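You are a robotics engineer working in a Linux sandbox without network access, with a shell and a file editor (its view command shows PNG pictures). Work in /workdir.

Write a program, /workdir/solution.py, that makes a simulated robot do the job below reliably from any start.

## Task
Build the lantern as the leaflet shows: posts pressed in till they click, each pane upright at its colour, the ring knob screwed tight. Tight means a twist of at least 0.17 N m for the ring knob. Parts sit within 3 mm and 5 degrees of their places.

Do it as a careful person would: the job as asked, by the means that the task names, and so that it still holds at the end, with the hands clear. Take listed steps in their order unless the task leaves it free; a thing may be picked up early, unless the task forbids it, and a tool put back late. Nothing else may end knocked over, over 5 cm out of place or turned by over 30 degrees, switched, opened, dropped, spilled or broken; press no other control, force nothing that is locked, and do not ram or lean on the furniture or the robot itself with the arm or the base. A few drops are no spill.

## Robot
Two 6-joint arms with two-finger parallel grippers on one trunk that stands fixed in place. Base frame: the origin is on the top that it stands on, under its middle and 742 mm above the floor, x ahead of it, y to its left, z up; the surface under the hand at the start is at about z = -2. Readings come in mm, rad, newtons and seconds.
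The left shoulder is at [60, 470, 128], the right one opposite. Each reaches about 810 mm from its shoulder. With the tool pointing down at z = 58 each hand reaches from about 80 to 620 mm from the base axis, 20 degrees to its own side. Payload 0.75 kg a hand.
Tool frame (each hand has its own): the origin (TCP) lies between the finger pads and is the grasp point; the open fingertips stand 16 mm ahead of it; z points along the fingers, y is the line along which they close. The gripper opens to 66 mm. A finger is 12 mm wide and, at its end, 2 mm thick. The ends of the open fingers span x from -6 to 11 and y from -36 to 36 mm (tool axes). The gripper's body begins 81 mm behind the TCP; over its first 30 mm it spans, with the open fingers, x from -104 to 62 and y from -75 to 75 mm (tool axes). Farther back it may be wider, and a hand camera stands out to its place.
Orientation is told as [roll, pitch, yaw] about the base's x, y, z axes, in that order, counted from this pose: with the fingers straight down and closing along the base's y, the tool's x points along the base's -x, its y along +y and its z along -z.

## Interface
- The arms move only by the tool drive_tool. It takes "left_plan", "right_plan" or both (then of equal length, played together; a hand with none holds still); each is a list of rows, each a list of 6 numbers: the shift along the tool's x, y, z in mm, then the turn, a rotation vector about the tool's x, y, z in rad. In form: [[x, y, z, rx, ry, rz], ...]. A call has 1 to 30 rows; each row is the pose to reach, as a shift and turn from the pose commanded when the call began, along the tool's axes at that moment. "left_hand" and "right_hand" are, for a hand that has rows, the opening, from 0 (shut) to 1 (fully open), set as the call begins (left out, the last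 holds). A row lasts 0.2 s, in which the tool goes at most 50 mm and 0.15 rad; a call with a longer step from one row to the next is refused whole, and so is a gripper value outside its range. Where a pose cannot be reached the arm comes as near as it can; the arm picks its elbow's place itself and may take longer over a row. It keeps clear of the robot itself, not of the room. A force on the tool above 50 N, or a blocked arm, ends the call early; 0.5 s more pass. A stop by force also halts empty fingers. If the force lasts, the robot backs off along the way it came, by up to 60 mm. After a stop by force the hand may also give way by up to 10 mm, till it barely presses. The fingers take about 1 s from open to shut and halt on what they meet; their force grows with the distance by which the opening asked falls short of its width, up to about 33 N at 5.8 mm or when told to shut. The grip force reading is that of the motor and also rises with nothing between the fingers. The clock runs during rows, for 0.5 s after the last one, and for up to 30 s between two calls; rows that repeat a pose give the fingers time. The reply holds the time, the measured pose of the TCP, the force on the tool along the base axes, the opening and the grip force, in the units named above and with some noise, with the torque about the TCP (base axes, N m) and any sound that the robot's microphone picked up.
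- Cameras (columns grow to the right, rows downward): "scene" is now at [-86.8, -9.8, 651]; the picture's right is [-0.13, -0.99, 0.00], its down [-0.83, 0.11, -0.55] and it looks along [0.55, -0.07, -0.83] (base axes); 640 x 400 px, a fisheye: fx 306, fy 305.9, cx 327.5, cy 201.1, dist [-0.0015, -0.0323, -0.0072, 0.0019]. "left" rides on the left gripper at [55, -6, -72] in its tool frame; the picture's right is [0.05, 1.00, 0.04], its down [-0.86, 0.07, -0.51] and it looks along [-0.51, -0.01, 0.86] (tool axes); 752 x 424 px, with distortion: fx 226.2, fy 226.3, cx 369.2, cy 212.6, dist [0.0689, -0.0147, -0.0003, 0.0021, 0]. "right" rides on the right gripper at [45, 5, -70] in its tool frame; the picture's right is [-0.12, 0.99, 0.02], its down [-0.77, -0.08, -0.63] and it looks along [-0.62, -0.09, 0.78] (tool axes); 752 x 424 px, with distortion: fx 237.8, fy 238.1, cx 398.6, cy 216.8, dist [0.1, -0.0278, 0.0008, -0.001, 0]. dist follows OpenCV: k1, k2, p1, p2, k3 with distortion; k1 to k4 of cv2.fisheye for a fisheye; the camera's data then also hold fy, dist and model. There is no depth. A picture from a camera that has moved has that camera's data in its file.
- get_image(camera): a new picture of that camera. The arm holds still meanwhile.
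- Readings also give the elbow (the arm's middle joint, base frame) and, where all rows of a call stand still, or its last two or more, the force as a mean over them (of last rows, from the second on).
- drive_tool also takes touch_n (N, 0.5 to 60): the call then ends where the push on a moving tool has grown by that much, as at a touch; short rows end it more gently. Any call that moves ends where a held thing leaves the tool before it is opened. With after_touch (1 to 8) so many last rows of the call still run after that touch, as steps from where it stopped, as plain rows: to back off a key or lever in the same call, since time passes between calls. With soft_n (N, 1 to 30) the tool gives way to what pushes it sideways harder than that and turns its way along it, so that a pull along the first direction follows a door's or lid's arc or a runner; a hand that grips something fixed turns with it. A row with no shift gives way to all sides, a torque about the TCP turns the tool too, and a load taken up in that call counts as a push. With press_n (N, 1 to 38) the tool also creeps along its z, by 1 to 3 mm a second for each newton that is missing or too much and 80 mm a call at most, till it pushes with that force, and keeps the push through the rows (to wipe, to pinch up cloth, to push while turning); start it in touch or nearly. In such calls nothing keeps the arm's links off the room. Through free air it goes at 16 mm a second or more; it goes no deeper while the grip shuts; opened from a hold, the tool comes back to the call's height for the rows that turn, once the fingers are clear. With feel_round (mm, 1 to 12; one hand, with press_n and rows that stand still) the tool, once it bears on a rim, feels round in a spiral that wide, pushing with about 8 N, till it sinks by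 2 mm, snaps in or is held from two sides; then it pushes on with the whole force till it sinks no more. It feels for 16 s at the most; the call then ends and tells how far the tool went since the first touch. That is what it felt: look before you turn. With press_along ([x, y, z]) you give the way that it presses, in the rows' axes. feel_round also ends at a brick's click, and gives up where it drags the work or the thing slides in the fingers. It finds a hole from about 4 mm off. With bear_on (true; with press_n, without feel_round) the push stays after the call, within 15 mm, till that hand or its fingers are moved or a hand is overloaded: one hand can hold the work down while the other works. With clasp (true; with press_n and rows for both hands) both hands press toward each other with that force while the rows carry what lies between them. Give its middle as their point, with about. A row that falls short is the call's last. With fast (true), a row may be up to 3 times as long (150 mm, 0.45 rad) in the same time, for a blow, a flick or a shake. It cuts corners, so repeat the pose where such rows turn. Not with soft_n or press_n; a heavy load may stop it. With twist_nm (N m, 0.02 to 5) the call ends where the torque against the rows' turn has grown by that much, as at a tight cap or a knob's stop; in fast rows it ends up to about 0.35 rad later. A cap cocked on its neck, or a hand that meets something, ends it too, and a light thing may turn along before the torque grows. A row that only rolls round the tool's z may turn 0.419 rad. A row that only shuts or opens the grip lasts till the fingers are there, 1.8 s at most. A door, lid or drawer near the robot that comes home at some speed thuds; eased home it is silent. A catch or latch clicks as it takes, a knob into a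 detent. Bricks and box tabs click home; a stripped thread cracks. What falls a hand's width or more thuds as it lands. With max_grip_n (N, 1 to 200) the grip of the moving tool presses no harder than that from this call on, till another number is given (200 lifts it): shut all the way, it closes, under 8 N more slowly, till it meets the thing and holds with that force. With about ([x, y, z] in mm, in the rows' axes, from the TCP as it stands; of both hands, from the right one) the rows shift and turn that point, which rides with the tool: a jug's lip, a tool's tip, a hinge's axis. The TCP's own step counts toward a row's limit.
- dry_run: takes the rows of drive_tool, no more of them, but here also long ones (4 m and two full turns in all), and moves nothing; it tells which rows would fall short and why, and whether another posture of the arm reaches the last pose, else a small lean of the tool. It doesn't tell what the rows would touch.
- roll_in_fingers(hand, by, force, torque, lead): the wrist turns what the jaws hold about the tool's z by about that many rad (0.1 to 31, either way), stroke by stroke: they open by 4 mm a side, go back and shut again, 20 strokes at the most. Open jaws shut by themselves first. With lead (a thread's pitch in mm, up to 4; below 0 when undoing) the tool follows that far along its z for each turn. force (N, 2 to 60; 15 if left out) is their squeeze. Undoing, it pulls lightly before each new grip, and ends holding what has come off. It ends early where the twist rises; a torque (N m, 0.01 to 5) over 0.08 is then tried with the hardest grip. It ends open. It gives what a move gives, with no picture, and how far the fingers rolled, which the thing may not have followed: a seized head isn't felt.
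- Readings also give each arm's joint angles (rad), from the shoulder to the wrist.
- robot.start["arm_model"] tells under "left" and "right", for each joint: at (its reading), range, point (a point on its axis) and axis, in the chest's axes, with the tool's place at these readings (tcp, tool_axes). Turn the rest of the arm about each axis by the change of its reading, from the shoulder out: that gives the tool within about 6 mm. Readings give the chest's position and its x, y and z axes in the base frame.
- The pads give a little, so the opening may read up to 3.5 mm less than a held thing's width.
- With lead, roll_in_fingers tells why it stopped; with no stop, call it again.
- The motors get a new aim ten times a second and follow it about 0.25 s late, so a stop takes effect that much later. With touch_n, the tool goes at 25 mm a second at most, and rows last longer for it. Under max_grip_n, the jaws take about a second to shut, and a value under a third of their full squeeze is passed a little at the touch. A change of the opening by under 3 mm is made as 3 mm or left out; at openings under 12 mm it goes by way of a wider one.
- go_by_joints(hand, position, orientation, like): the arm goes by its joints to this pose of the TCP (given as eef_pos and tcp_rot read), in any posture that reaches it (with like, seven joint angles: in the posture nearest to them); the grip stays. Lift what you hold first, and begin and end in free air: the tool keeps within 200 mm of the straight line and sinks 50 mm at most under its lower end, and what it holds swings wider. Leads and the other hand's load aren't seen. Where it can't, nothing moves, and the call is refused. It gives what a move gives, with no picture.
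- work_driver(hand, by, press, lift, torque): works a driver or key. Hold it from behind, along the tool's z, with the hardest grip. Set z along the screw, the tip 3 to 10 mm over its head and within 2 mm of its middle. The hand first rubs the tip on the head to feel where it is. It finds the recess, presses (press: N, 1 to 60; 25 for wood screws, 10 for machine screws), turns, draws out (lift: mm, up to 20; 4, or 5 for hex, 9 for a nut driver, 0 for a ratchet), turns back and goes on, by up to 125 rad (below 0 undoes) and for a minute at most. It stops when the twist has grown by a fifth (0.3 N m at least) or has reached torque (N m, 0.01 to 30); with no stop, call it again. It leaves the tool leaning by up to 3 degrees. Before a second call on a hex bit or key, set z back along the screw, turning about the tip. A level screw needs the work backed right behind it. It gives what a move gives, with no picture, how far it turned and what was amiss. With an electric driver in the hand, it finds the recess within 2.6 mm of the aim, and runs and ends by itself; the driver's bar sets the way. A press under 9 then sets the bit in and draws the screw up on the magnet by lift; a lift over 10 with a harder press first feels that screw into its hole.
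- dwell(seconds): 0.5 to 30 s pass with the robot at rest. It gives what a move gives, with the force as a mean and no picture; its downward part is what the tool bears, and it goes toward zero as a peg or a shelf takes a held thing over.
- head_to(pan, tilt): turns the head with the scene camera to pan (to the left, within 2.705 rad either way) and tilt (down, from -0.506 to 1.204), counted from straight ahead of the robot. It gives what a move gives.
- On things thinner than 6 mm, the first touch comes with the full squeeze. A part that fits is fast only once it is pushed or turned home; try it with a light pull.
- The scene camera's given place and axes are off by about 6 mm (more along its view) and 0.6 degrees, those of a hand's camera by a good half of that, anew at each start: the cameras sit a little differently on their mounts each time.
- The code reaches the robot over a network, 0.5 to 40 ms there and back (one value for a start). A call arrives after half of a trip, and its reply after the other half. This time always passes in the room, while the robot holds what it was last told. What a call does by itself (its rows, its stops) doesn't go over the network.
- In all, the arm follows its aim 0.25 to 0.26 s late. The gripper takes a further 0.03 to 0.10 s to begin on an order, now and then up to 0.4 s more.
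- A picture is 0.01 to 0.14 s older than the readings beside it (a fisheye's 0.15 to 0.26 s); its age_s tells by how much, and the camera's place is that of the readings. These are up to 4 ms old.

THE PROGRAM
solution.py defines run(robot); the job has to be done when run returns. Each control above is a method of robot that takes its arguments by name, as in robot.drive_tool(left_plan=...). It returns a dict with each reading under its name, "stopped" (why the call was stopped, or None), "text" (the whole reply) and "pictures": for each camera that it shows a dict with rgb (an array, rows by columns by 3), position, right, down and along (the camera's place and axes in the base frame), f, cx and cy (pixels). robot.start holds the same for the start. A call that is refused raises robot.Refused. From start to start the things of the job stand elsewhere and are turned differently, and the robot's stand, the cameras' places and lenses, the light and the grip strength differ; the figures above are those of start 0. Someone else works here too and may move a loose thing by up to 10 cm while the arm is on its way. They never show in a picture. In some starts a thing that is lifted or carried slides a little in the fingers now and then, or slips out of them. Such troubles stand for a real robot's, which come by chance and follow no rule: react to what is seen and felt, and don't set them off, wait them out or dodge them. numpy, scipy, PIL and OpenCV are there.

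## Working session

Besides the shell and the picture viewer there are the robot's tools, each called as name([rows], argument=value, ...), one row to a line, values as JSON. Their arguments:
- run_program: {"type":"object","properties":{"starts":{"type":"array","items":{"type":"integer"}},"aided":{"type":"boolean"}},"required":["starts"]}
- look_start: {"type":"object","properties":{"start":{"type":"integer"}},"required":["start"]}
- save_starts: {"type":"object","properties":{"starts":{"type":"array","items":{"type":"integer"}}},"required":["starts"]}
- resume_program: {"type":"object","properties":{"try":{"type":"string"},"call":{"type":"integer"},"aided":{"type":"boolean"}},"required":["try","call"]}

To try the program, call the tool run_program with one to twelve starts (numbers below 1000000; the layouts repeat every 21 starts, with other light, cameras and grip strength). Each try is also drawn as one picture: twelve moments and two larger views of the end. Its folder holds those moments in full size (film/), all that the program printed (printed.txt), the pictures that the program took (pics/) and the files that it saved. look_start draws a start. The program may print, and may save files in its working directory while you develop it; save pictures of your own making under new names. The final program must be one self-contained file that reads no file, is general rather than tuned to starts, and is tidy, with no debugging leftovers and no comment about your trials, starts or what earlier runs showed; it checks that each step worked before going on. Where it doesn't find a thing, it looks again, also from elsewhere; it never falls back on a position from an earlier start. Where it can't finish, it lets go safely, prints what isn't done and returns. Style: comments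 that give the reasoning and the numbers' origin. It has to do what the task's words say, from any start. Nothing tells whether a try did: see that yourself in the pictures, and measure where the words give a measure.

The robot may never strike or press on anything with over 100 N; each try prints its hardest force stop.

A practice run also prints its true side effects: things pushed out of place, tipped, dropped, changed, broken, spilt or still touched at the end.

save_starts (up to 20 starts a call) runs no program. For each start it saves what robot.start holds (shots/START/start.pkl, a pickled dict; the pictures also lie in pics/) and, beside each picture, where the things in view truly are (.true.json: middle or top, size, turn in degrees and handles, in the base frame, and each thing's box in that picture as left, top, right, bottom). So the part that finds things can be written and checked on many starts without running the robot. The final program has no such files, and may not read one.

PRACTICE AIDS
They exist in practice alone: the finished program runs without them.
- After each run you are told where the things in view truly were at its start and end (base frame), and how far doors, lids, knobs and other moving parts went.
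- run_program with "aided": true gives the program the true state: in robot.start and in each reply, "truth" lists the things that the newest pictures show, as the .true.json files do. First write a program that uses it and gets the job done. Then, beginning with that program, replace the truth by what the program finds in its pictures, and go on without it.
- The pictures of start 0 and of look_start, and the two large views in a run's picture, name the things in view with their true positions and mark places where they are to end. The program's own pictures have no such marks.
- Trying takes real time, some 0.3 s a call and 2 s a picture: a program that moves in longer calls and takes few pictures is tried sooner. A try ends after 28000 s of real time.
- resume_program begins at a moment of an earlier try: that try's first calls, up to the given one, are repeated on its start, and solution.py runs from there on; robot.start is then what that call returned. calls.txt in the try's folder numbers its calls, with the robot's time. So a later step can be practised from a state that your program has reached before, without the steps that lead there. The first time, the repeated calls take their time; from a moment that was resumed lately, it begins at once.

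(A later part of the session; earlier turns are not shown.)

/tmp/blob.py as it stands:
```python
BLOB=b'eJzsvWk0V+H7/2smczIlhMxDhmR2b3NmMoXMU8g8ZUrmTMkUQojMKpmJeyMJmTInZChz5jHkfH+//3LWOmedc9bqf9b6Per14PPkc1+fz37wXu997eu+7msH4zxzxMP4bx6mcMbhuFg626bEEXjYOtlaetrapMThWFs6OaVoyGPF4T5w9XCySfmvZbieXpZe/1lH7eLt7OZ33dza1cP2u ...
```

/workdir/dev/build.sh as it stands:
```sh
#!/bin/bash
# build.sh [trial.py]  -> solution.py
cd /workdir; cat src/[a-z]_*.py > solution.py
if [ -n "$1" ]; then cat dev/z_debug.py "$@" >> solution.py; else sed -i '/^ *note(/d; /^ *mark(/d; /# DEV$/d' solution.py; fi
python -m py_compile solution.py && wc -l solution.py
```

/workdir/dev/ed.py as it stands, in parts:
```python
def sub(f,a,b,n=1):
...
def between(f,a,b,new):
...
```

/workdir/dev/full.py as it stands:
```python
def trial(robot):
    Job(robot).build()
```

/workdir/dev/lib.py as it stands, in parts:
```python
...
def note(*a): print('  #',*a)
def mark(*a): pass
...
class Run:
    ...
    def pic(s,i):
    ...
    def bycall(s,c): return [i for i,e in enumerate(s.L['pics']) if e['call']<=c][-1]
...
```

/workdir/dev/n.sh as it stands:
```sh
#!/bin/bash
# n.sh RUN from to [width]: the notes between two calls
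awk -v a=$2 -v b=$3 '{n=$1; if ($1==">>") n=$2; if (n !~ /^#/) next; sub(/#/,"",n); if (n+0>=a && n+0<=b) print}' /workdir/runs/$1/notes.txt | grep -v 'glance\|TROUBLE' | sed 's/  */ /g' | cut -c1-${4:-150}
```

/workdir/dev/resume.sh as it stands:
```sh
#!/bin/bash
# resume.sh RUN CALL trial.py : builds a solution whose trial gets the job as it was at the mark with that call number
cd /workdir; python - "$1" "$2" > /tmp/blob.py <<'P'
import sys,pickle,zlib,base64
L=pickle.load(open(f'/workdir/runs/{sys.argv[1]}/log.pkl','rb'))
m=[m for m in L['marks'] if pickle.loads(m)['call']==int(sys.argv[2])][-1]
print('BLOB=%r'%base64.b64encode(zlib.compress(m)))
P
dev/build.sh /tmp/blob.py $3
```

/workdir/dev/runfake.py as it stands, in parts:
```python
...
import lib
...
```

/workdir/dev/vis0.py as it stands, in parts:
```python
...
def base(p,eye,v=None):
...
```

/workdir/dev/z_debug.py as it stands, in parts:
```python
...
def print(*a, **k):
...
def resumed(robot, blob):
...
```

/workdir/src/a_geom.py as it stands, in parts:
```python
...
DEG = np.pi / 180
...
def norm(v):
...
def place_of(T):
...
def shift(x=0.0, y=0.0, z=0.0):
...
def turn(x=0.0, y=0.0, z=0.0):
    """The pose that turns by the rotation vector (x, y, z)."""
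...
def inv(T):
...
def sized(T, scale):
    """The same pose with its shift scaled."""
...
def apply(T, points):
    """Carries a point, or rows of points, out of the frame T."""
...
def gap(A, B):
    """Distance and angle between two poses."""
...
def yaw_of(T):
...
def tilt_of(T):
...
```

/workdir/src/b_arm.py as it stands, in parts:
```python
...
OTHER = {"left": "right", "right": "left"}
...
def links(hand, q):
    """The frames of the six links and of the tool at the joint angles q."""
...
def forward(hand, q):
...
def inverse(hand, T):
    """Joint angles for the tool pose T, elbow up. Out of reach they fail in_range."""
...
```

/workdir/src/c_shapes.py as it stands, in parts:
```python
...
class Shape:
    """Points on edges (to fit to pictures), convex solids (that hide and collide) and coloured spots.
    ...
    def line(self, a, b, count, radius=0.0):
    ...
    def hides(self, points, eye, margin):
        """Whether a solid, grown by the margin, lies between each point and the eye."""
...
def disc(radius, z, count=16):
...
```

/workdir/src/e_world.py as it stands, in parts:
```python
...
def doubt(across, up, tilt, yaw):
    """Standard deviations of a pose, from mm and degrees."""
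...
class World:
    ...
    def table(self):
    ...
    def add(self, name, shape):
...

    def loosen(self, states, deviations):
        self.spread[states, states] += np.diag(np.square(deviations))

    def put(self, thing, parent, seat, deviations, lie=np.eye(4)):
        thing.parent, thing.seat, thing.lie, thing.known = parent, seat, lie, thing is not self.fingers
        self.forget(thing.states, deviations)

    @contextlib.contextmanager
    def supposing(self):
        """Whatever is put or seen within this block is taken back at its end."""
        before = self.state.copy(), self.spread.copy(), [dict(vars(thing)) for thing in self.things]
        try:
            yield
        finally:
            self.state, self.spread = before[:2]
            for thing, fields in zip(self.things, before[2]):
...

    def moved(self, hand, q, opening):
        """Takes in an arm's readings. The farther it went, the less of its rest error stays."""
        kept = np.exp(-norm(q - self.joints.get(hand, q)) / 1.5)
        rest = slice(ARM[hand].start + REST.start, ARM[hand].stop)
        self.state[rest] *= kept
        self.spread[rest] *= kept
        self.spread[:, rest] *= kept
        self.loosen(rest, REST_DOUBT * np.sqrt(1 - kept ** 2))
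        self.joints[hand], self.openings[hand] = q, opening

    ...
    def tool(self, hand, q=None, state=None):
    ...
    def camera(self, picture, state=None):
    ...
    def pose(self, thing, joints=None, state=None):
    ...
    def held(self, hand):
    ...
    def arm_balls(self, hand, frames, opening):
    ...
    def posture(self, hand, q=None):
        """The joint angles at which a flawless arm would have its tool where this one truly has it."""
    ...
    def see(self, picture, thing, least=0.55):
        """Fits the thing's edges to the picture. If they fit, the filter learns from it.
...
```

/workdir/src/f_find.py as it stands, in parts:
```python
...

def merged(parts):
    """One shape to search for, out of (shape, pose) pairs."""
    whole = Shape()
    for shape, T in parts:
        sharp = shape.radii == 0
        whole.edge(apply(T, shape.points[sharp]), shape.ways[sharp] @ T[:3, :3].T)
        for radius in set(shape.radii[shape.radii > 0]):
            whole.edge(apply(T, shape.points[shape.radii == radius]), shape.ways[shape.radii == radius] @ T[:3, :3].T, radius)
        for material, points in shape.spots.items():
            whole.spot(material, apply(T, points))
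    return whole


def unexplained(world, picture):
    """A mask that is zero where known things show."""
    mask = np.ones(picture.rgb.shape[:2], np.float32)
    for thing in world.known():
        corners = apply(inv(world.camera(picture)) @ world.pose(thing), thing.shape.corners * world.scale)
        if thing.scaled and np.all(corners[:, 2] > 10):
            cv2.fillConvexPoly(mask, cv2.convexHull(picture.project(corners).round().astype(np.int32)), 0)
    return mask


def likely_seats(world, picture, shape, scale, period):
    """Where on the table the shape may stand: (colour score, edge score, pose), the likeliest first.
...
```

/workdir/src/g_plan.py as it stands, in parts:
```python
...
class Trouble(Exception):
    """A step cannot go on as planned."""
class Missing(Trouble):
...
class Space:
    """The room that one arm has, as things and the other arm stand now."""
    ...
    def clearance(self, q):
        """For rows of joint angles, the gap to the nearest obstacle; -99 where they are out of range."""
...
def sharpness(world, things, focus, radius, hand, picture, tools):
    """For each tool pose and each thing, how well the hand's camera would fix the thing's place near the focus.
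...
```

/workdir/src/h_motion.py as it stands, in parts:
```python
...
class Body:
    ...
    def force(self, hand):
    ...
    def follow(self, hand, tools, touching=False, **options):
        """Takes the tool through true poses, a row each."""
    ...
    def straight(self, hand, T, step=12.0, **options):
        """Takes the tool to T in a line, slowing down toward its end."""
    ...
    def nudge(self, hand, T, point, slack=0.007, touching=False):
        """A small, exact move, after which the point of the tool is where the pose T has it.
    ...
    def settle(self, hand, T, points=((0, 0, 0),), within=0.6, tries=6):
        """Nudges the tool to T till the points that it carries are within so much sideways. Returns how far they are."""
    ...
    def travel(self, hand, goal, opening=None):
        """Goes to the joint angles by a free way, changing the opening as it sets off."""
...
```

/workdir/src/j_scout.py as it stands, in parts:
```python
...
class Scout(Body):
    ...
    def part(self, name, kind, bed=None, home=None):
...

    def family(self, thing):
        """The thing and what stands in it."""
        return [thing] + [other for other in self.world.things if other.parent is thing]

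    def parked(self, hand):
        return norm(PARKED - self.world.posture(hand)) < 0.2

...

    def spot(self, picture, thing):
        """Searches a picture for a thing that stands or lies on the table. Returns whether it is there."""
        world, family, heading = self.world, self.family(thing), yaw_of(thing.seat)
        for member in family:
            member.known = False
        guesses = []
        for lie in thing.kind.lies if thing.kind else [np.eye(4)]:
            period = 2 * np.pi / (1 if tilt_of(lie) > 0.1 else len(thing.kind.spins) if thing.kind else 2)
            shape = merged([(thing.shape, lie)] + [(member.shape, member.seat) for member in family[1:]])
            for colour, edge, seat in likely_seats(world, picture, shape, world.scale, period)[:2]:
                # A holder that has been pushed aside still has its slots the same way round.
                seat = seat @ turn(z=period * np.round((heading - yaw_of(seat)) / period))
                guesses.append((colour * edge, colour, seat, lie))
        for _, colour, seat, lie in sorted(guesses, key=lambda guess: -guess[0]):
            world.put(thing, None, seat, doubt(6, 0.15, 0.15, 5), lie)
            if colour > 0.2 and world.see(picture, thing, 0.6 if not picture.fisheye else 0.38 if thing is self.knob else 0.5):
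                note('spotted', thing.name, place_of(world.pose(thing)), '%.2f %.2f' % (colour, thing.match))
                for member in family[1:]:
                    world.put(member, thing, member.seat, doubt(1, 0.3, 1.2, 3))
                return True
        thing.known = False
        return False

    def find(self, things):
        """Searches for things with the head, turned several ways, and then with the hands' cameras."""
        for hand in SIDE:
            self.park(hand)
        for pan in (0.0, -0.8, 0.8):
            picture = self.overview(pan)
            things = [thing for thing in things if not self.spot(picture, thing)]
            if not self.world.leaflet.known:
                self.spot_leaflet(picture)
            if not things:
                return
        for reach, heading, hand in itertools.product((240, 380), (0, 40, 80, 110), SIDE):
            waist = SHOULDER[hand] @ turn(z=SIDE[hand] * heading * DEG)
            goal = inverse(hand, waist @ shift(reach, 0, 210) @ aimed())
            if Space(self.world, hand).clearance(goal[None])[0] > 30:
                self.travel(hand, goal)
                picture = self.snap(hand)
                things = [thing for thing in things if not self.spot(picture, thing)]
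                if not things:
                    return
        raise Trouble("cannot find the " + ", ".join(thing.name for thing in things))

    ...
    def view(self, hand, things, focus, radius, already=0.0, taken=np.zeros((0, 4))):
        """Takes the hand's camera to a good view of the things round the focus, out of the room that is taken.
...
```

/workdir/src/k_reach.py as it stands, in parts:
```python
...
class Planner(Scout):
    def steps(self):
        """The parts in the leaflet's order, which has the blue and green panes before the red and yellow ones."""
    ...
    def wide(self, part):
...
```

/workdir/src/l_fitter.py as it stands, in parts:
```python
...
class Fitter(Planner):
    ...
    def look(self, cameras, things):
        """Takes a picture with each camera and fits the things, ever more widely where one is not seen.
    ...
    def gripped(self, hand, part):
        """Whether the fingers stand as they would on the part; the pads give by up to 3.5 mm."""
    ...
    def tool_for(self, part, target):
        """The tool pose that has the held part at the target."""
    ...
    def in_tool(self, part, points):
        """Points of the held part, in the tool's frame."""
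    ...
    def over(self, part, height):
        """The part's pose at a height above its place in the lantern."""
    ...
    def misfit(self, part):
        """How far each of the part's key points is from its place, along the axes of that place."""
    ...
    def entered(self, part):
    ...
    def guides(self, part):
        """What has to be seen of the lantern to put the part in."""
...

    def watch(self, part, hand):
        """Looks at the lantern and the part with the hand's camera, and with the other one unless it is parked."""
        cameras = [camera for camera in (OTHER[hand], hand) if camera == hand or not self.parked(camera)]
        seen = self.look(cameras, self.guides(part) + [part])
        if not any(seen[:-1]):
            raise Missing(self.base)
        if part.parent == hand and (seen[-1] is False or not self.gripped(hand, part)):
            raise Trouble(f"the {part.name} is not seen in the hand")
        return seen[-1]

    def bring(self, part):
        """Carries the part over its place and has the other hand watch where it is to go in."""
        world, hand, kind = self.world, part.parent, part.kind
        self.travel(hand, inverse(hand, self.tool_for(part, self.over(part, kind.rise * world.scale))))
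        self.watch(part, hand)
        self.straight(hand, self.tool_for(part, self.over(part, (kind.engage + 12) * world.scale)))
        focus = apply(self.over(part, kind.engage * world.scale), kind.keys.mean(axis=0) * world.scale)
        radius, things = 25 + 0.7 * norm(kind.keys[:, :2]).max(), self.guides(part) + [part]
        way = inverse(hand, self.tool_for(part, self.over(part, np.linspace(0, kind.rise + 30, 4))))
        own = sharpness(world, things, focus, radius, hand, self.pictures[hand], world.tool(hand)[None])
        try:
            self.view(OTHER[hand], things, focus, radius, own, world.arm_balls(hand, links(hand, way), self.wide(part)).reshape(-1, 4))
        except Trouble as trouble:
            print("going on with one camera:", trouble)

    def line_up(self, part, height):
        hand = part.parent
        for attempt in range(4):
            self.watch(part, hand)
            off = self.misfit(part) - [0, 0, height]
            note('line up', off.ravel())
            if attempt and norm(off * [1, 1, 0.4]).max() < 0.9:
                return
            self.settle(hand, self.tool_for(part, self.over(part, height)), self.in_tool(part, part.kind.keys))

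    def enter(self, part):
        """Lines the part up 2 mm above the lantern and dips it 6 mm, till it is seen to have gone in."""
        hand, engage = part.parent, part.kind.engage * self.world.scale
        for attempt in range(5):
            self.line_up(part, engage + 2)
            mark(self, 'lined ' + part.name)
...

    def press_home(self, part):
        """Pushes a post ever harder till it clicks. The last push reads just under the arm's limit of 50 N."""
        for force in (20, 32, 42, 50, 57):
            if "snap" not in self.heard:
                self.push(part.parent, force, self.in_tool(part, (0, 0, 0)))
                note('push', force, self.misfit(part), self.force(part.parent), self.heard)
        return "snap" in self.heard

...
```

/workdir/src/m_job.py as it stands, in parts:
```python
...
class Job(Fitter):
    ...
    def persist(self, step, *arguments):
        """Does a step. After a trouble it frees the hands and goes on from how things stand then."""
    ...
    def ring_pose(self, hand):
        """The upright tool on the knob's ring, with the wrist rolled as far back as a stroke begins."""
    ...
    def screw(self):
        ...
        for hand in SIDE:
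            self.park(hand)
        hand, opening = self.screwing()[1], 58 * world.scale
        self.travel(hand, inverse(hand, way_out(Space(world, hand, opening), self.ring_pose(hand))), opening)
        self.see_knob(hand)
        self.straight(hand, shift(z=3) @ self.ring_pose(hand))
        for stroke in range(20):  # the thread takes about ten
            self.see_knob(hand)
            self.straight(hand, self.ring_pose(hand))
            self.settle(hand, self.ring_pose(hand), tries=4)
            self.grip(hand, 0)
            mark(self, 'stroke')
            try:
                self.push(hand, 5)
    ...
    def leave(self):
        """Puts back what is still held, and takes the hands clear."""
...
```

```bash
cd /workdir/dev; cat ed.py; cat > /tmp/e.py <<'E'
from ed import *
between('e_world.py','    @contextlib.contextmanager','    def moved(','''    def beliefs(self):
        return self.state.copy(), self.spread.copy(), [dict(vars(thing)) for thing in self.things]

    def take_back(self, beliefs):
        self.state, self.spread = beliefs[0].copy(), beliefs[1].copy()
        for thing, fields in zip(self.things, beliefs[2]):
            vars(thing).update(fields)

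    @contextlib.contextmanager
    def supposing(self):
        """Whatever is put or seen within this block is taken back at its end."""
        before = self.beliefs()
        try:
            yield
        finally:
            self.take_back(before)

''')
between('f_find.py','def merged(','def unexplained(','''def merged(parts, eye=None):
    """One shape to search for, out of (shape, pose) pairs: all of it, or what they do not hide from the eye."""
    def in_sight(points):
        return ~np.any([np.zeros(len(points), bool)] + [shape.hides(apply(inv(T), points), apply(inv(T), eye), -0.5)
                                                        for shape, T in parts if eye is not None], axis=0)

    whole = Shape()
    for shape, T in parts:
        points, ways = apply(T, shape.points), shape.ways @ T[:3, :3].T
        for radius in set(abs(shape.radii)):
            chosen = (shape.radii == radius) & in_sight(points)
            whole.edge(points[chosen], ways[chosen], radius)
        for material, points in shape.spots.items():
            points = apply(T, points)[in_sight(apply(T, points))]
            if len(points) and (material != "table" or shape is parts[0][0]):
                whole.spot(material, points)
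    return whole


''')
between('j_scout.py','    def family(','    def parked(','''    def family(self, thing):
        """The thing and all that stands in it or on it."""
        return [thing] + [member for other in self.world.things if other.parent is thing for member in self.family(other)]

''')
between('j_scout.py','    def spot(self','    def find(','''    def spot(self, picture, thing):
        """Searches a picture for a thing that stands or lies on the table. Returns whether it is there."""
        world, family, heading = self.world, self.family(thing), yaw_of(thing.seat)
        to_thing, before, guesses = inv(world.pose(thing)), world.beliefs(), []
        members = [(member.shape, sized(to_thing @ world.pose(member), 1 / world.scale)) for member in family[1:]]
        # A lantern in the making hides much of itself, and after a push it shows much the same side as before.
        eye = apply(to_thing, place_of(world.camera(picture))) / world.scale if thing is self.base and members else None
        for member in family:
            member.known = False
        for lie in thing.kind.lies if thing.kind else [np.eye(4)]:
            period = 2 * np.pi / (1 if tilt_of(lie) > 0.1 else len(thing.kind.spins) if thing.kind else 2)
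            for colour, edge, seat in likely_seats(world, picture, merged([(thing.shape, lie)] + members, eye), world.scale, period)[:2]:
                # A holder that has been pushed aside still has its slots the same way round.
                seat = seat @ turn(z=period * np.round((heading - yaw_of(seat)) / period))
                guesses.append((colour * edge, colour, seat, lie))
        for _, colour, seat, lie in sorted(guesses, key=lambda guess: -guess[0]):
            world.put(thing, None, seat, doubt(6, 0.15, 0.15, 5), lie)
            for member in family[1:]:
                member.known = True
                world.loosen(member.states, doubt(1, 0.3, 1.2, 3) * (thing is not self.base))
            if colour > 0.2 and world.see(picture, thing, 0.6 if not picture.fisheye else 0.38 if thing is self.knob else 0.5):
                note('spotted', thing.name, place_of(world.pose(thing)), '%.2f %.2f' % (colour, thing.match))
                return True
        world.take_back(before)  # till it is found, the arms keep clear of where it was
        return False

''')
sub('j_scout.py','''            if Space(self.world, hand).clearance(goal[None])[0] > 30:''','''            if not self.world.held(hand) and Space(self.world, hand).clearance(goal[None])[0] > 30:''')
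between('l_fitter.py','    def watch(','    def press_home(','''    def watch(self, part, hand):
        """Looks at the lantern and the part with the hand's camera, and with the other one unless it is parked."""
        cameras = [camera for camera in (OTHER[hand], hand) if camera == hand or not self.parked(camera)]
        *guides, seen = self.look(cameras, self.guides(part) + [part])
        if part.parent == hand and (seen is False or not self.gripped(hand, part)):
            raise Trouble(f"the {part.name} is not seen in the hand")
        if False in guides and True not in guides:
            raise Missing(self.base)
        return seen

    def bring(self, part):
        """Carries the part over its place and has the other hand watch where it is to go in."""
        world, hand, kind = self.world, part.parent, part.kind
        self.travel(hand, inverse(hand, self.tool_for(part, self.over(part, kind.rise * world.scale))))
        with contextlib.suppress(Missing):  # the part may hide nearly all of the lantern; the other camera will tell
            self.watch(part, hand)
            self.straight(hand, self.tool_for(part, self.over(part, (kind.engage + 12) * world.scale)))
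        focus = apply(self.over(part, kind.engage * world.scale), kind.keys.mean(axis=0) * world.scale)
        radius, things = 25 + 0.7 * norm(kind.keys[:, :2]).max(), self.guides(part) + [part]
        way = inverse(hand, self.tool_for(part, self.over(part, np.linspace(0, kind.rise + 30, 4))))
        own = sharpness(world, things, focus, radius, hand, self.pictures[hand], world.tool(hand)[None])
        try:
            self.view(OTHER[hand], things, focus, radius, own, world.arm_balls(hand, links(hand, way), self.wide(part)).reshape(-1, 4))
        except Trouble as trouble:
            print("going on with one camera:", trouble)

    def line_up(self, part, height):
        hand = part.parent
        for attempt in range(4):
            self.watch(part, hand)
            off = self.misfit(part) - [0, 0, height]
            note('line up', off.ravel())
            if attempt and norm(off * [1, 1, 0.4]).max() < 0.9:
                return
            if norm(off).max() > 25:
                self.straight(hand, self.tool_for(part, self.over(part, height + 10)))
            else:
                self.settle(hand, self.tool_for(part, self.over(part, height)), self.in_tool(part, part.kind.keys))

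    def enter(self, part):
        """Lines the part up 2 mm above the lantern and dips it, till it is seen to have gone in.

        The joints' friction may swallow some millimetres of a dip, so it goes deeper while the part stays
        in line. Should the part bear on a rim meanwhile, the soft arm presses with no more than some 10 N.
        """
        hand, engage = part.parent, part.kind.engage * self.world.scale
        for attempt in range(5):
            self.line_up(part, engage + 2)
            mark(self, 'lined ' + part.name)
            for depth in (4, 7, 10):
                target = self.tool_for(part, self.over(part, engage - depth))
                self.nudge(hand, target, self.in_tool(part, part.kind.keys.mean(axis=0)), 0.016, True)
                self.watch(part, hand)
                note('dipped', depth, self.misfit(part).ravel(), '%.1f' % engage, self.force(hand))
                if self.entered(part):
                    return
                if norm(self.misfit(part)[:, :2]).max() > 1.5:
                    break
            self.straight(hand, self.tool_for(part, self.over(part, engage + 6)))
        raise Trouble(f"the {part.name} does not go in")

''')
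E
cp /tmp/e.py e_tmp.py; python e_tmp.py; cat > t31.py <<'E'
from lib import *
import sys
g=globals();g['note']=lambda *a:None
rng=np.random.default_rng(1)
for name in sys.argv[1:]:
    r=Run(name);w=r.w;j=r.j;seen=set()
    for i,e in enumerate(r.L['pics']):
        if e['pic']['camera']!='scene' or e['call']<60: continue
        p=r.pic(i);n=len(j.family(j.base))
        if n in seen or not j.base.known or n in (2,4,8): continue
        seen.add(n);T=w.pose(j.base);s=j.base.seat
        j.base.seat=shift(*rng.uniform(-70,70,2))@s@turn(z=rng.uniform(-.4,.4))
        t=time.time();ok=j.spot(p,j.base);print(name[-2:],n,ok,'%.1f %.1f'%(gap(T,w.pose(j.base))[0],gap(T,w.pose(j.base))[1]/DEG),'%.1fs'%(time.time()-t),end=' | ')
    print()
E
python t31.py 021_start42 021_start46 021_start48
```

```text
def sub(f,a,b,n=1):
    f='/workdir/'+(f if '/' in f else 'src/'+f); s=open(f).read(); assert a in s,(f,a); open(f,'w').write(s.replace(a,b) if n==0 else s.replace(a,b,n))
def between(f,a,b,new):
    f='/workdir/'+(f if '/' in f else 'src/'+f); s=open(f).read(); i=s.index(a); k=s.index(b,i+1) if b else len(s); open(f,'w').write(s[:i]+new+s[k:])
  # spotted base [ 221.38 -166.83   -2.79] 0.90 0.70
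42 1 True 0.1 0.1 1.0s |   # spotted base [ 221.49 -165.66   -2.67] 0.86 0.72
42 3 True 0.3 0.1 1.0s |   # spotted base [ 221.6  -164.3    -2.51] 0.79 0.76
42 5 True 0.2 0.1 1.0s |   # spotted base [ 221.61 -164.42   -2.62] 0.77 0.66
42 6 True 0.3 0.1 1.1s |   # spotted base [ 221.52 -164.26   -2.35] 0.68 0.69
42 7 True 0.3 0.2 0.8s |   # spotted base [ 221.27 -163.63   -2.16] 0.47 0.66
42 9 True 0.5 0.2 0.9s |   # spotted base [ 221.27 -163.5    -2.13] 0.26 0.72
42 10 True 0.5 0.1 0.9s | 42 11 False 31.7 22.0 1.0s | 
  # spotted base [190.97 -80.27  -2.81] 0.85 0.75
46 1 True 0.3 0.1 1.0s |   # spotted base [191.   -80.09  -2.67] 0.80 0.77
46 3 True 0.5 0.1 1.0s |   # spotted base [190.99 -80.26  -2.81] 0.78 0.81
46 5 True 0.4 0.1 0.9s |   # spotted base [190.93 -80.23  -2.95] 0.77 0.75
46 6 True 0.6 0.2 1.1s |   # spotted base [190.73 -80.06  -2.89] 0.59 0.73
46 7 True 0.6 0.1 1.0s |   # spotted base [190.92 -79.65  -2.61] 0.46 0.73
46 9 True 0.9 0.3 0.9s |   # spotted base [190.88 -79.6   -2.56] 0.43 0.76
46 10 True 0.9 0.4 0.8s |   # spotted base [190.82 -79.34  -2.4 ] 0.42 0.75
46 11 True 0.6 0.5 1.0s | 
  # spotted base [276.51   6.3   -2.33] 0.95 0.74
48 1 True 0.2 0.1 0.9s |   # spotted base [166.51 -55.71  -2.21] 0.88 0.77
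48 3 True 0.3 0.1 1.0s |   # spotted base [166.47 -55.77  -2.23] 0.84 0.78
48 5 True 0.4 0.1 1.0s |   # spotted base [166.43 -55.79  -2.13] 0.91 0.73
48 6 True 0.2 0.1 0.9s |   # spotted base [166.8 -54.6  -1.7] 0.78 0.77
48 7 True 0.2 0.2 1.0s |   # spotted base [166.5  -53.49  -1.47] 0.73 0.71
48 9 True 1.0 0.1 0.8s | 
```

```bash
cd /workdir/dev; cat > t32.py <<'E'
import lib
from lib import *
r=Run('021_start42');w=r.w;j=r.j
p=r.pic(r.bycall(570));print(p.camera,p.call);T=w.pose(j.base)
ls=lib.likely_seats
def f(w,p,shape,*a):
    o=ls(w,p,shape,*a);print({k:len(v) for k,v in shape.spots.items()},len(shape.points))
    for c,e,s in o[:4]: print('%.2f %.2f'%(c,e),gap(T,s))
    return o
lib.likely_seats=f
print(j.spot(p,j.base))
cv2.imwrite('../v/a.png',p.rgb[...,::-1])
E
python t32.py
```

```text
scene 570
{'red': 3, 'yellow': 3, 'wax': 3, 'wood': 16} 548
0.48 0.63 (np.float64(2.190281939455628), np.float64(0.011374712347783339))
0.48 0.63 (np.float64(2.181157032834571), np.float64(0.01238420297213196))
0.48 0.63 (np.float64(2.1503131634791073), np.float64(0.013622063992854557))
0.48 0.63 (np.float64(2.077059234025786), np.float64(0.013772683158960915))
  # spotted base [ 221.2  -163.47   -2.14] 0.48 0.72
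True[ WARN:0@1.333] global loadsave.cpp:1063 imwrite_ Unsupported depth image for selected encoder is fallbacked to CV_8U.
```

View /workdir/v/a.png

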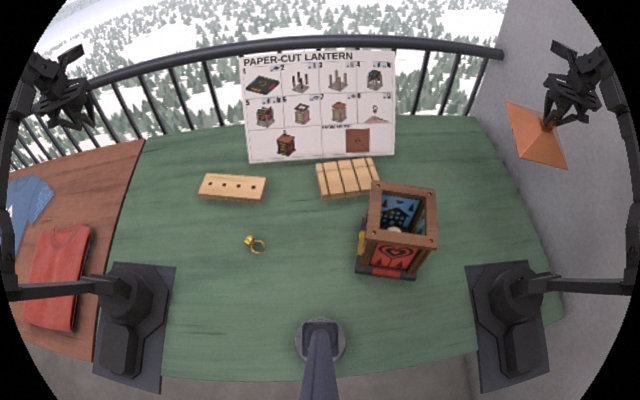

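```bash
cd /workdir/dev; cat > e_tmp.py <<'E'
from ed import *
between('f_find.py','def merged(','    whole = Shape()','''def merged(parts, eyes):
    """One shape to search for, out of (shape, pose) pairs, less what they hide from any of the eyes."""
    def in_sight(points):
        hidden = [shape.hides(apply(inv(T), points), apply(inv(T), eye), -0.5) for shape, T in parts for eye in eyes]
        return ~np.reshape(hidden, (-1, len(points))).any(axis=0)

''')
sub('j_scout.py','''        eye = apply(to_thing, place_of(world.camera(picture))) / world.scale if thing is self.base and members else None
''','''        eyes = apply(to_thing, place_of(world.camera(picture)) + disc(150, 0, 4)) if thing is self.base and members else []
''')
sub('j_scout.py','+ members, eye)','+ members, eyes)')
E
python e_tmp.py; python t31.py 021_start42 021_start46 021_start42 | grep -o "[0-9]* [0-9]* \(True\|False\) [0-9.]* [0-9.]*" | tr '\n' '|'; cd ..; cat > dev/rest.py <<'E'
def trial(robot):
    self = resumed(robot, BLOB)
    for part in self.steps():
        if part.parent is not part.bed:
            self.persist(self.fit, part)
            self.doubted = []
            mark(self, 'done ' + part.name)
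    self.persist(self.screw)
    self.leave()
    mark(self, 'end')
E
dev/resume.sh 021_start46 555 dev/rest.py
```

```text
42 1 True 0.1 0.1|42 3 True 0.4 0.1|42 5 True 0.3 0.1|42 6 True 0.3 0.1|42 7 True 0.3 0.2|42 9 True 0.5 0.2|42 10 True 0.5 0.1|42 11 True 0.9 0.2|46 1 True 0.3 0.1|46 3 True 0.5 0.1|46 5 True 0.4 0.1|46 6 True 0.6 0.2|46 7 True 0.6 0.1|46 9 True 0.8 0.3|46 10 True 0.9 0.4|46 11 True 0.6 0.5|42 1 True 0.1 0.1|42 3 True 0.3 0.1|42 5 True 0.2 0.1|42 6 True 0.3 0.1|42 7 True 0.3 0.2|42 9 True 0.5 0.2|42 10 True 0.5 0.1|42 11 True 0.9 0.2|2277 solution.py
```

resume_program(try="021_start46", call=555)

```text
start 46: the program ran to its end; ended at 1462 s after 247 calls; force stops 0; side effects: none; picture: runs/022_start46/film.png
truly, at the start (base frame, mm): lantern base middle [247.0, -42.0, 15.0], turned 0.0 degrees; lantern candle middle [237.0, 91.0, 34.0], turned 95.0 degrees; green pane middle [288.0, -191.0, 82.0], turned 17.0 degrees; yellow pane middle [301.0, -235.0, 82.0], turned 17.0 degrees; blue pane middle [315.0, -279.0, 82.0], turned 17.0 degrees; red pane middle [328.0, -323.0, 82.0], turned 17.0 degrees; top frame middle [213.0, 301.0, 5.0], turned -91.0 degrees; copper roof middle [271.0, -479.0, 39.0], turned -178.0 degrees; corner post middle [437.0, 101.0, 97.0], turned 89.0 degrees; corner post middle [436.0, 53.0, 97.0], turned 7.0 degrees; corner post middle [435.0, 4.0, 97.0], turned 96.0 degrees; corner post middle [434.0, -44.0, 97.0], turned 89.0 degrees; ring knob middle [318.0, 118.0, 7.0], turned 16.0 degrees; pane holder middle [309.0, -259.0, 13.0], turned -73.0 degrees; post holder middle [435.0, 29.0, 10.0], turned -91.0 degrees; lantern leaflet middle [604.0, -185.0, 135.0], turned -92.0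 degrees
truly, at the end (base frame, mm): lantern base middle [197.0, -77.0, 15.0], turned 3.0 degrees; green pane middle [194.0, -15.0, 98.0], turned 3.0 degrees; blue pane middle [136.0, -80.0, 98.0], turned -87.0 degrees; copper roof middle [196.0, -76.0, 224.0], turned 93.0 degrees; corner post middle [132.0, -19.0, 98.0], turned -176.0 degrees; corner post middle [255.0, -11.0, 98.0], turned 93.0 degrees; corner post middle [139.0, -142.0, 98.0], turned 3.0 degrees; ring knob middle [196.0, -76.0, 283.0], turned -30.0 degrees; pane holder middle [309.0, -259.0, 13.0], turned -73.0 degrees
```

```bash
cd /workdir; dev/n.sh 022_start46 555 900 130 | grep -v "settled\|MARK\|line up" | head -90; cat runs/022_start46/printed.txt | tail -5
```

```text
 #561 pick roof right 10.0
 #569 gripped roof 34.1 34.7478590129547 32.6 [-0.99 0.4 5.66]
 #571 in hand [-0.19 0.01 -1.66 0.15 -0.22 -0.1 ]
 #578 miss post 1 pic 6 left m0.49 n71 s1
 #584 miss post 1 pic 8 left m0.48 n71 s2
 #587 miss post 1 pic 10 left m0.45 n71 s1
 #587 dipped 4 [ 0.07 0.07 2.44 0.07 0.24 3.07 -0.1 0.24 3.47 -0.1 0.07 2.83] 7.2 [ 4. 14.7 1.1]
 #588 down [-0.1 -0.29 0.03 -0.1 0.1 0.17 -0.5 0.1 0.26 -0.5 -0.29 0.12] [1.48 4.39 8.2 ]
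 #590 miss post 1 pic 12 left m0.46 n71 s1
 #590 seen [ 0.18 -0.15 -0.14 0.18 0.11 -0.06 -0.07 0.11 -0.16 -0.07 -0.15 -0.23] in hand [-0.38 0.05 -1.81 0.12 -0.24 -0.43]
 #595 miss post 1 pic 14 left m0.48 n71 s1
 #595 final True [ 0.1 0.03 -0.18 0.05 0.08 -0.23]
 #598 pick ring knob left 4.3
 #606 gripped ring knob 27.9 28.003523432174685 33.0 [-5.27 8.81 0.72]
 #608 in hand [-0.57 0.04 0.51 -0.15 -0.46 0.31]
 #624 dipped 4 [-0.14 0.03 6.21] 10.9 [ 0. -1.1 4. ]
 #625 down [-0.2 -0.27 6.25] [0.05 4.36 3.1 ]
 #627 seen [-0.24 -0.09 6.25] in hand [-0.47 0.02 0.52 -0.71 -1.14 0.33]
 #632 final True [-0.23 0.45 1.08 0.08 -0.02 -0.06]
 #637 knob [[-0.2 0.3 5.91]] 33.41264710812079 [192.02 -79.16 260.4 ]
 #639 knob [[-0.17 0.21 5.7 ]] 33.06344392739572 [191.83 -79.04 260.15]
 #644 stroke True [ 4. 8.1 14.4] [-0.26, 0.23, 0.05] 0.0
 #647 knob [[-0.19 0.11 5.86]] -13.953882455280434 [190.61 -79.91 260.21]
 #654 stroke True [-1. -2.2 2.8] [-0.08, 0.05, 0.05] 0.0
 #657 knob [[-0.26 0.02 5.44]] 165.6960660342681 [190.22 -80.88 259.7 ]
 #664 stroke True [ 2.2 4.2 10.6] [-0.29, 0.19, 0.04] 0.0
 #667 knob [[-0.28 -0.06 5.11]] -13.735660316213501 [190.45 -81.08 259.31]
 #676 stroke True [2. 3.1 9.3] [0.0, 0.18, 0.05] 0.0
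 #679 knob [[-0.25 -0.07 4.62]] 166.2023301117076 [190.43 -81.25 258.71]
 #686 stroke True [ 0.6 -2.1 2.6] [0.26, 0.04, 0.05] 0.0
 #689 knob [[-0.25 -0.12 4.03]] -14.326529505388766 [190.67 -80.87 258.14]
 #696 stroke True [1.8 2.6 8.4] [-0.03, 0.13, 0.07] 0.0
 #699 knob [[-0.22 -0.11 3.62]] 166.1145329920062 [190.22 -79.56 257.77]
 #705 stroke True [ -3. -10.1 0.2] [0.26, -0.07, 0.03] 0.0
 #708 knob [[-0.18 -0.1 2.96]] -13.848428243357201 [190.71 -79.05 257.1 ]
 #715 stroke True [-1.1 -4.6 0.1] [0.23, -0.05, 0.04] 0.0
 #718 knob [[-0.12 -0.12 2.36]] 166.19374815977554 [190.67 -79.21 256.57]
 #726 stroke True [ 0.1 -4.2 0.3] [0.28, 0.05, 0.05] 0.0
 #729 knob [[-0.14 -0.13 1.9 ]] -13.586298685210132 [189.61 -79.18 256.13]
 #736 stroke True [0.8 3.4 9.2] [-0.37, 0.06, 0.02] 4.0
 #739 knob [[-0.17 -0.13 1.49]] 168.6158181154366 [189.41 -78.55 255.76]
 #740 drive_tool right hand out of reach, approached as far as the arm can: row 18 (row 18: joint 6 at its end (1 is at the should
>> #740 trying again: the right arm was stopped: None
 #746 knob [[-0.15 -0.04 1.24]] 167.4046819820554 [189.22 -78.6 255.51]
 #748 knob [[-0.15 0.03 0.96]] 167.1030974948714 [189.14 -78.38 255.15]
 #755 stroke True [-0.9 -6.1 -0.3] [0.26, -0.02, 0.08] 0.0
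 #758 knob [[-0.12 0.05 1.2 ]] -13.561481650085495 [189.29 -78.52 255.42]
 #764 stroke True [-0.8 -3.1 1.2] [0.22, -0.08, 0.06] 0.0
 #767 knob [[-0.13 0.08 0.61]] 166.3056029000381 [189.31 -78.56 254.86]
 #775 stroke True [ 2.6 5.8 12.1] [-0.25, 0.15, 0.13] 0.0
 #778 knob [[-0.15 0.14 0.13]] -12.433962654895714 [189.2 -79.24 254.4 ]
 #787 drive_tool stopped in row 3 (right hand): the torque grew by the amount asked; the commanded pose is now the measured one
 #787 stroke False [-0.6 1. 1.5] [-0.01, 0.05, -0.18] 0.0
 #788 twist -0.11 -1.4871243175693034 [0.92 2.45 7.26] 0.0 
 #789 twist 0.19 -1.4670679449227517 [-0.9 -4.2 3.1] 0.0 
 #790 twist 0.18 -1.4238441397379278 [-2.3 -6.6 1.3] 0.0 
 #791 twist 0.21 -1.3767124809583342 [-1.5 -7.6 0.9] 0.0 
 #792 twist 0.26 -1.3387403799530733 [-0.7 -3.7 5. ] 0.0 
 #793 twist 0.26 -1.3016313755353446 [-0.2 -2.7 3. ] 0.0 
 #794 twist 0.26 -1.2785943249612095 [-0.8 -5.3 1.5] 0.0 
 #795 twist 0.46 -1.2628546658658788 [-0.5 -5.3 1.3] 0.0 
>> #795 the ring knob took a twist of 0.46 N m, as the wrist reads it
 #799 knob [[-0.07 0.16 -0.24]] -31.05286923956932 [189.37 -78.81 254. ]
```

View /workdir/runs/022_start46/film.png

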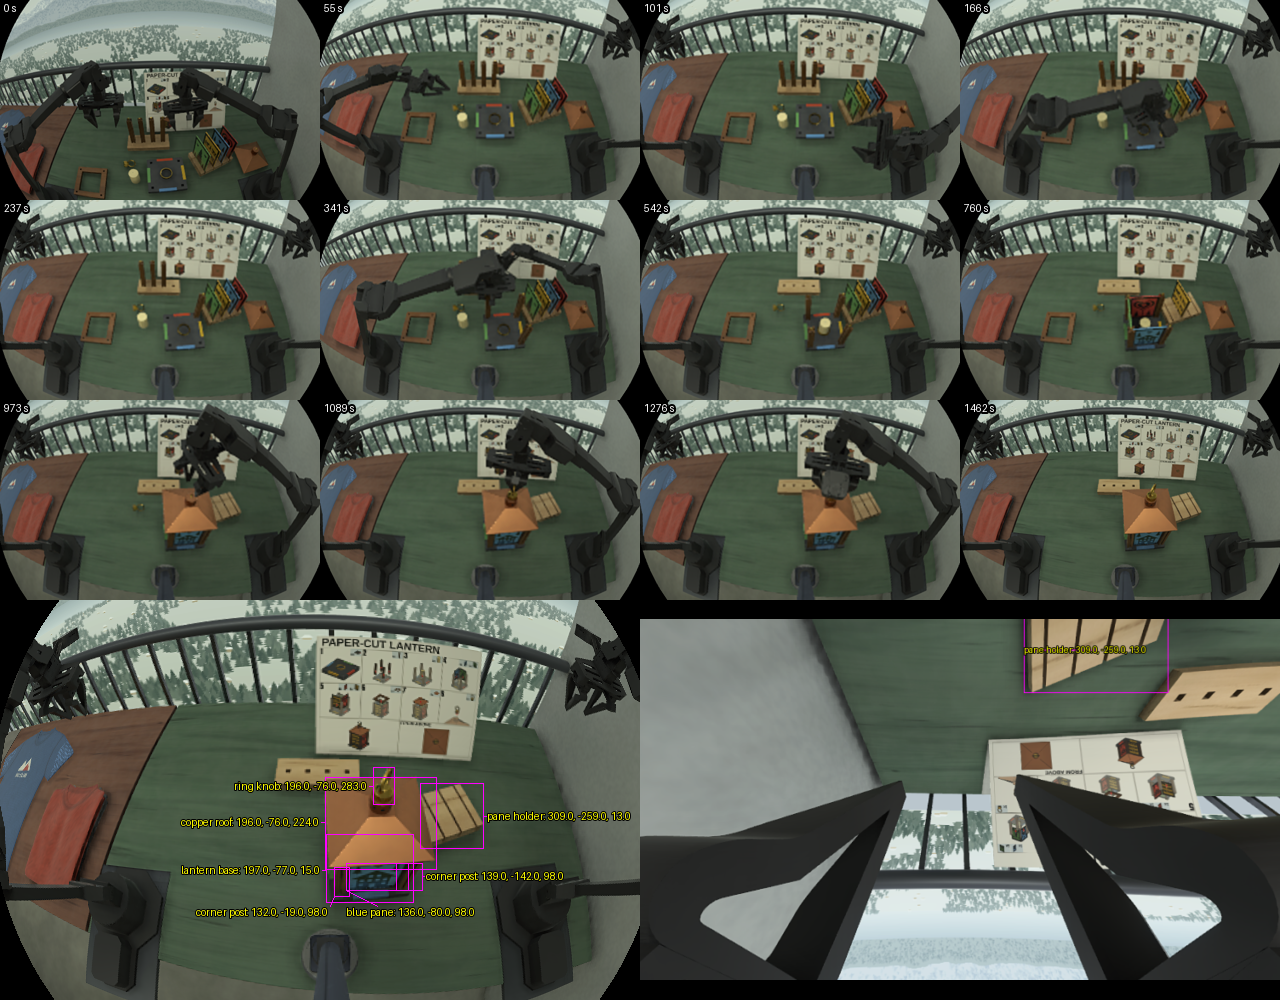

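```bash
cd /workdir; cat src/g_plan.py
```

```text
# ----------------------------------------------------------------------------
# Free space, ways through it, and places to look from
# ----------------------------------------------------------------------------


class Trouble(Exception):
    """A step cannot go on as planned."""


class Missing(Trouble):
    def __init__(self, thing):
        super().__init__(f"the {thing.name} is not where it was")
        self.thing = thing


STAND_SHAPE, ROOM_SHAPE = stand_shape(), room_shape()


def shape_balls(shape, scale):
    """A thing in the hand collides as its edges do."""
    return np.vstack([np.c_[shape.points, abs(shape.radii)][::3], np.pad(shape.corners[::2], ((0, 0), (0, 1)))]) * scale


def ball_gap(balls, others):
    """The least gap between two sets of balls, for each of a stack of the first."""
    a, b = balls[..., :3], others[..., :3]
    squares = np.sum(a * a, axis=-1)[..., None] + np.sum(b * b, axis=-1)[..., None, :] - 2 * a @ np.swapaxes(b, -1, -2)
    return (np.sqrt(abs(squares)) - balls[..., 3:] - others[..., None, :, 3]).min(axis=(-1, -2))


def shape_gap(balls, shape, T, scale):
    """The least gap between a shape at T and each of a stack of sets of balls."""
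    points, radii = apply(inv(T), balls[..., :3]) / scale, balls[..., 3]
    gaps = np.maximum(shape.corners.min(axis=0) - points, points - shape.corners.max(axis=0)).max(axis=-1)
    near = gaps < radii + 40
    gaps[near] = shape.distance(points[near])
    return (gaps * scale - radii).min(axis=-1)


class Space:
    """The room that one arm has, as things and the other arm stand now."""

    def __init__(self, world, hand, opening=None, ignore=(), loaded=True, alone=False):
        self.world, self.hand = world, hand
        self.opening = world.openings[hand] if opening is None else opening
        things = [t for t in world.known() if t not in ignore and t.parent not in ((hand, OTHER[hand]) if alone else (hand,))]
        self.solids = [(t.shape, world.pose(t), world.size(t)) for t in things]
        if world.table_end is not None:
            self.solids.append((ROOM_SHAPE, world.table_end, 1.0))
        self.balls = POLE_BALLS
        if not alone:
            self.balls = np.vstack([POLE_BALLS, world.standing_arm(OTHER[hand], None, world.openings[OTHER[hand]])])
        self.load, held = np.zeros((0, 4)), world.held(hand)
        if held and loaded:
            self.load = carried(inv(world.tool(hand)) @ world.pose(held), shape_balls(held.shape, world.scale))

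    def clearance(self, q):
        """For rows of joint angles, the gap to the nearest obstacle; -99 where they are out of range."""
        result = np.full(len(q), -99.0)
        usable = np.flatnonzero(in_range(q) & in_range(q - self.world.state[ARM[self.hand]][ZERO]))
        for start in range(0, len(usable), 300):
            rows = usable[start:start + 300]
            frames = links(self.hand, q[rows])
            balls = np.concatenate([self.world.arm_balls(self.hand, frames, self.opening),
                                    carried(frames[-1], self.load)], axis=1)
            # The robot refuses to come close to itself, so its own parts count as larger.
            gaps = [(balls[..., 2] - balls[..., 3]).min(axis=1) - self.world.table, ball_gap(balls, self.balls) - 16,
                    shape_gap(balls[:, 6:], STAND_SHAPE, np.eye(4), 1.0) - 22, ball_gap(balls[:, 16:], balls[:, :11])]
            result[rows] = np.min(gaps + [shape_gap(balls, *solid) for solid in self.solids], axis=0)
        return result

    def room(self, poses):
        """The clearance for any stack of tool poses."""
        return self.clearance(inverse(self.hand, poses).reshape(-1, 6)).reshape(poses.shape[:-2])

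    def between(self, a, b, step):
        """Joint angles from a to b, so close that the tool goes at most a step (and 0.11 rad) from one to the next."""
        tools = forward(self.hand, np.linspace(a, b, 9))
        distances, angles = gap(tools[:-1], tools[1:])
        return np.linspace(a, b, 2 + int(8 * max(distances.max() / step, angles.max() / min(step / 150, 0.11))))

    def route(self, goal):
        """Corner points of a free way to the goal: the shortest path through random postures.

        Legs are checked only once they are on that path. The way keeps as wide a margin as can
        be had, except near its ends.
        """
        start = np.clip(self.world.posture(self.hand), LOWEST + 0.001, HIGHEST - 0.001)
        ends = np.array([start, goal])
        tools, room = forward(self.hand, ends), self.clearance(ends)
        lifted = inverse(self.hand, shift(z=np.array([[40], [90], [150], [220]])) @ tools).reshape(-1, 6)
        drawn_in = inverse(self.hand, tools @ shift(z=np.array([[-50], [-120]]))).reshape(-1, 6)
        mixed = start + RANDOM.uniform(-0.2, 1.2, (500, 1)).clip(0, 1) * (goal - start)
        mixed += RANDOM.normal((0, -0.3, 0, 0, 0, 0), (0.25, 0.3, 0.4, 0.3, 0.35, 0.4), (500, 6)) * RANDOM.uniform(0.2, 1.5, (500, 1))
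        nodes = np.vstack([lifted, drawn_in, mixed])
        spare = self.clearance(nodes)

        def free(a, b, margin):
            q = self.between(a, b, 12)
            distances, angles = gap(tools[:, None], forward(self.hand, q))
            needed = np.minimum(margin, (room[:, None] - 1.5 + 0.15 * (distances + 60 * angles)).min(axis=0))
            return np.all(self.clearance(q) >= needed)

        for margin in (35, 18, 8):
            points = np.vstack([ends, nodes[spare > margin][:120]])
            cost = norm((points[:, None] - points) * [450, 450, 350, 150, 200, 100]) + 30
            passed = set()
            for _ in range(150):
                before = dijkstra(cost, indices=0, return_predecessors=True)[1]
                if before[1] < 0:
                    break
                path = [1]
                while path[0]:
                    path.insert(0, before[path[0]])
                for leg in set(zip(path, path[1:])) - passed:
                    if not free(points[leg[0]], points[leg[1]], margin):
                        cost[leg] = cost[leg[::-1]] = np.inf
                        cost[[node for node in leg if node > 1]] += 25  # its other legs are likely blocked too
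                        break
                    passed.add(leg)
                else:
                    return points[path]
        raise Trouble(f"no free way for the {self.hand} arm")


def sharpness(world, things, focus, radius, hand, picture, tools):
    """For each tool pose and each thing, how well the hand's camera would fix the thing's place near the focus.

    A visible edge tells the place across the plane through it and the eye, the better the nearer it is.
    """
    cameras = tools @ world.lens(hand)
    eyes, fingers = place_of(cameras)[:, None], fingers_shape(world.openings[hand])
    other_arm = world.standing_arm(OTHER[hand], None, world.openings[OTHER[hand]])
    poses = {thing: world.pose(thing) for thing in world.known()}
    result = []
    for thing in things:
        points = apply(poses[thing], thing.shape.points * world.scale)
        weights = np.exp(-0.5 * (norm(points - focus) / radius) ** 2) + 1e-9
        chosen = np.searchsorted(np.cumsum(weights), np.linspace(0.01, 0.99, 40) * weights.sum())
        points, ways = points[chosen], thing.shape.ways[chosen] @ poses[thing][:3, :3].T
        seen = picture.shows(apply(inv(cameras), points), 15) & ~behind_balls(points, eyes, other_arm, 3)
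        seen &= ~fingers.hides(apply(inv(tools), points), place_of(world.lens(hand)), 2)
        for other, T in poses.items():
            size = world.size(other)
            hidden = other.shape.hides(apply(inv(T), points) / size, apply(inv(T), eyes) / size, -0.2 if other is thing else 1)
            seen &= ~hidden | (other is thing) & (thing.shape.radii[chosen] != 0)
        across = np.cross(ways, unit(points - eyes)) * (seen * 150 / np.maximum(norm(points - eyes), 100))[..., None]
        result.append(np.swapaxes(across, 1, 2) @ across / 40)
    return np.array(result)


def viewpoints(space, things, focus, radius, picture, already=0.0):
    """Joint angles from which to look at the things round the focus, best first, each with its sharpness."""
    world, hand, count = space.world, space.hand, 6000
    sight = aimed(RANDOM.uniform(-np.pi, np.pi, count), RANDOM.uniform(0, 95 * DEG, count), RANDOM.normal(0, 0.8, count))
    # The focus is to show beyond the fingertips or between them.
    tools = sight @ turn(x=RANDOM.normal(0, 0.2, count)) @ turn(y=RANDOM.uniform(8 * DEG, 45 * DEG, count))
    distance = 90 + RANDOM.exponential(50 + radius / 2, (count, 1))
    tools[:, :3, 3] = focus - distance * sight[:, :3, 2] - apply(tools, place_of(world.lens(hand)))
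    tools = tools[leeway(inverse(hand, tools)) > 0.05][:1500]
    tools = tools[space.room(tools) > 22][:200]
    if not len(tools):
        raise Trouble(f"the {hand} camera has nowhere to look from")
    q, gained = inverse(hand, tools), sharpness(world, things, focus, radius, hand, picture, tools)
    blur = np.sqrt(np.trace(np.linalg.inv(gained + already + 0.01 * np.eye(3)), axis1=-1, axis2=-2)).mean(axis=0)
    order = np.argsort(blur * (1 + 0.02 * norm(q - world.joints[hand])))
    return [(q[i], gained[:, i:i + 1]) for i in order[:4]]
```

```bash
cd /workdir/dev; cat > e_tmp.py <<'E'
from ed import *
sub('m_job.py','''            self.straight(hand, self.ring_pose(hand))
            self.settle(''','''            # By the joints, since in a line a half turn could go either way round.
            self.follow(hand, forward(hand, Space(world, hand).between(world.posture(hand), inverse(hand, self.ring_pose(hand)), 20)[1:]))
            self.settle(''')
E
python e_tmp.py; python runfake.py 5 2>&1 | tail -2 | cut -c1-200; cd ..; dev/build.sh dev/full.py
```

```text
The lantern is built.
== 5 457 calls 54 s
2269 solution.py
```

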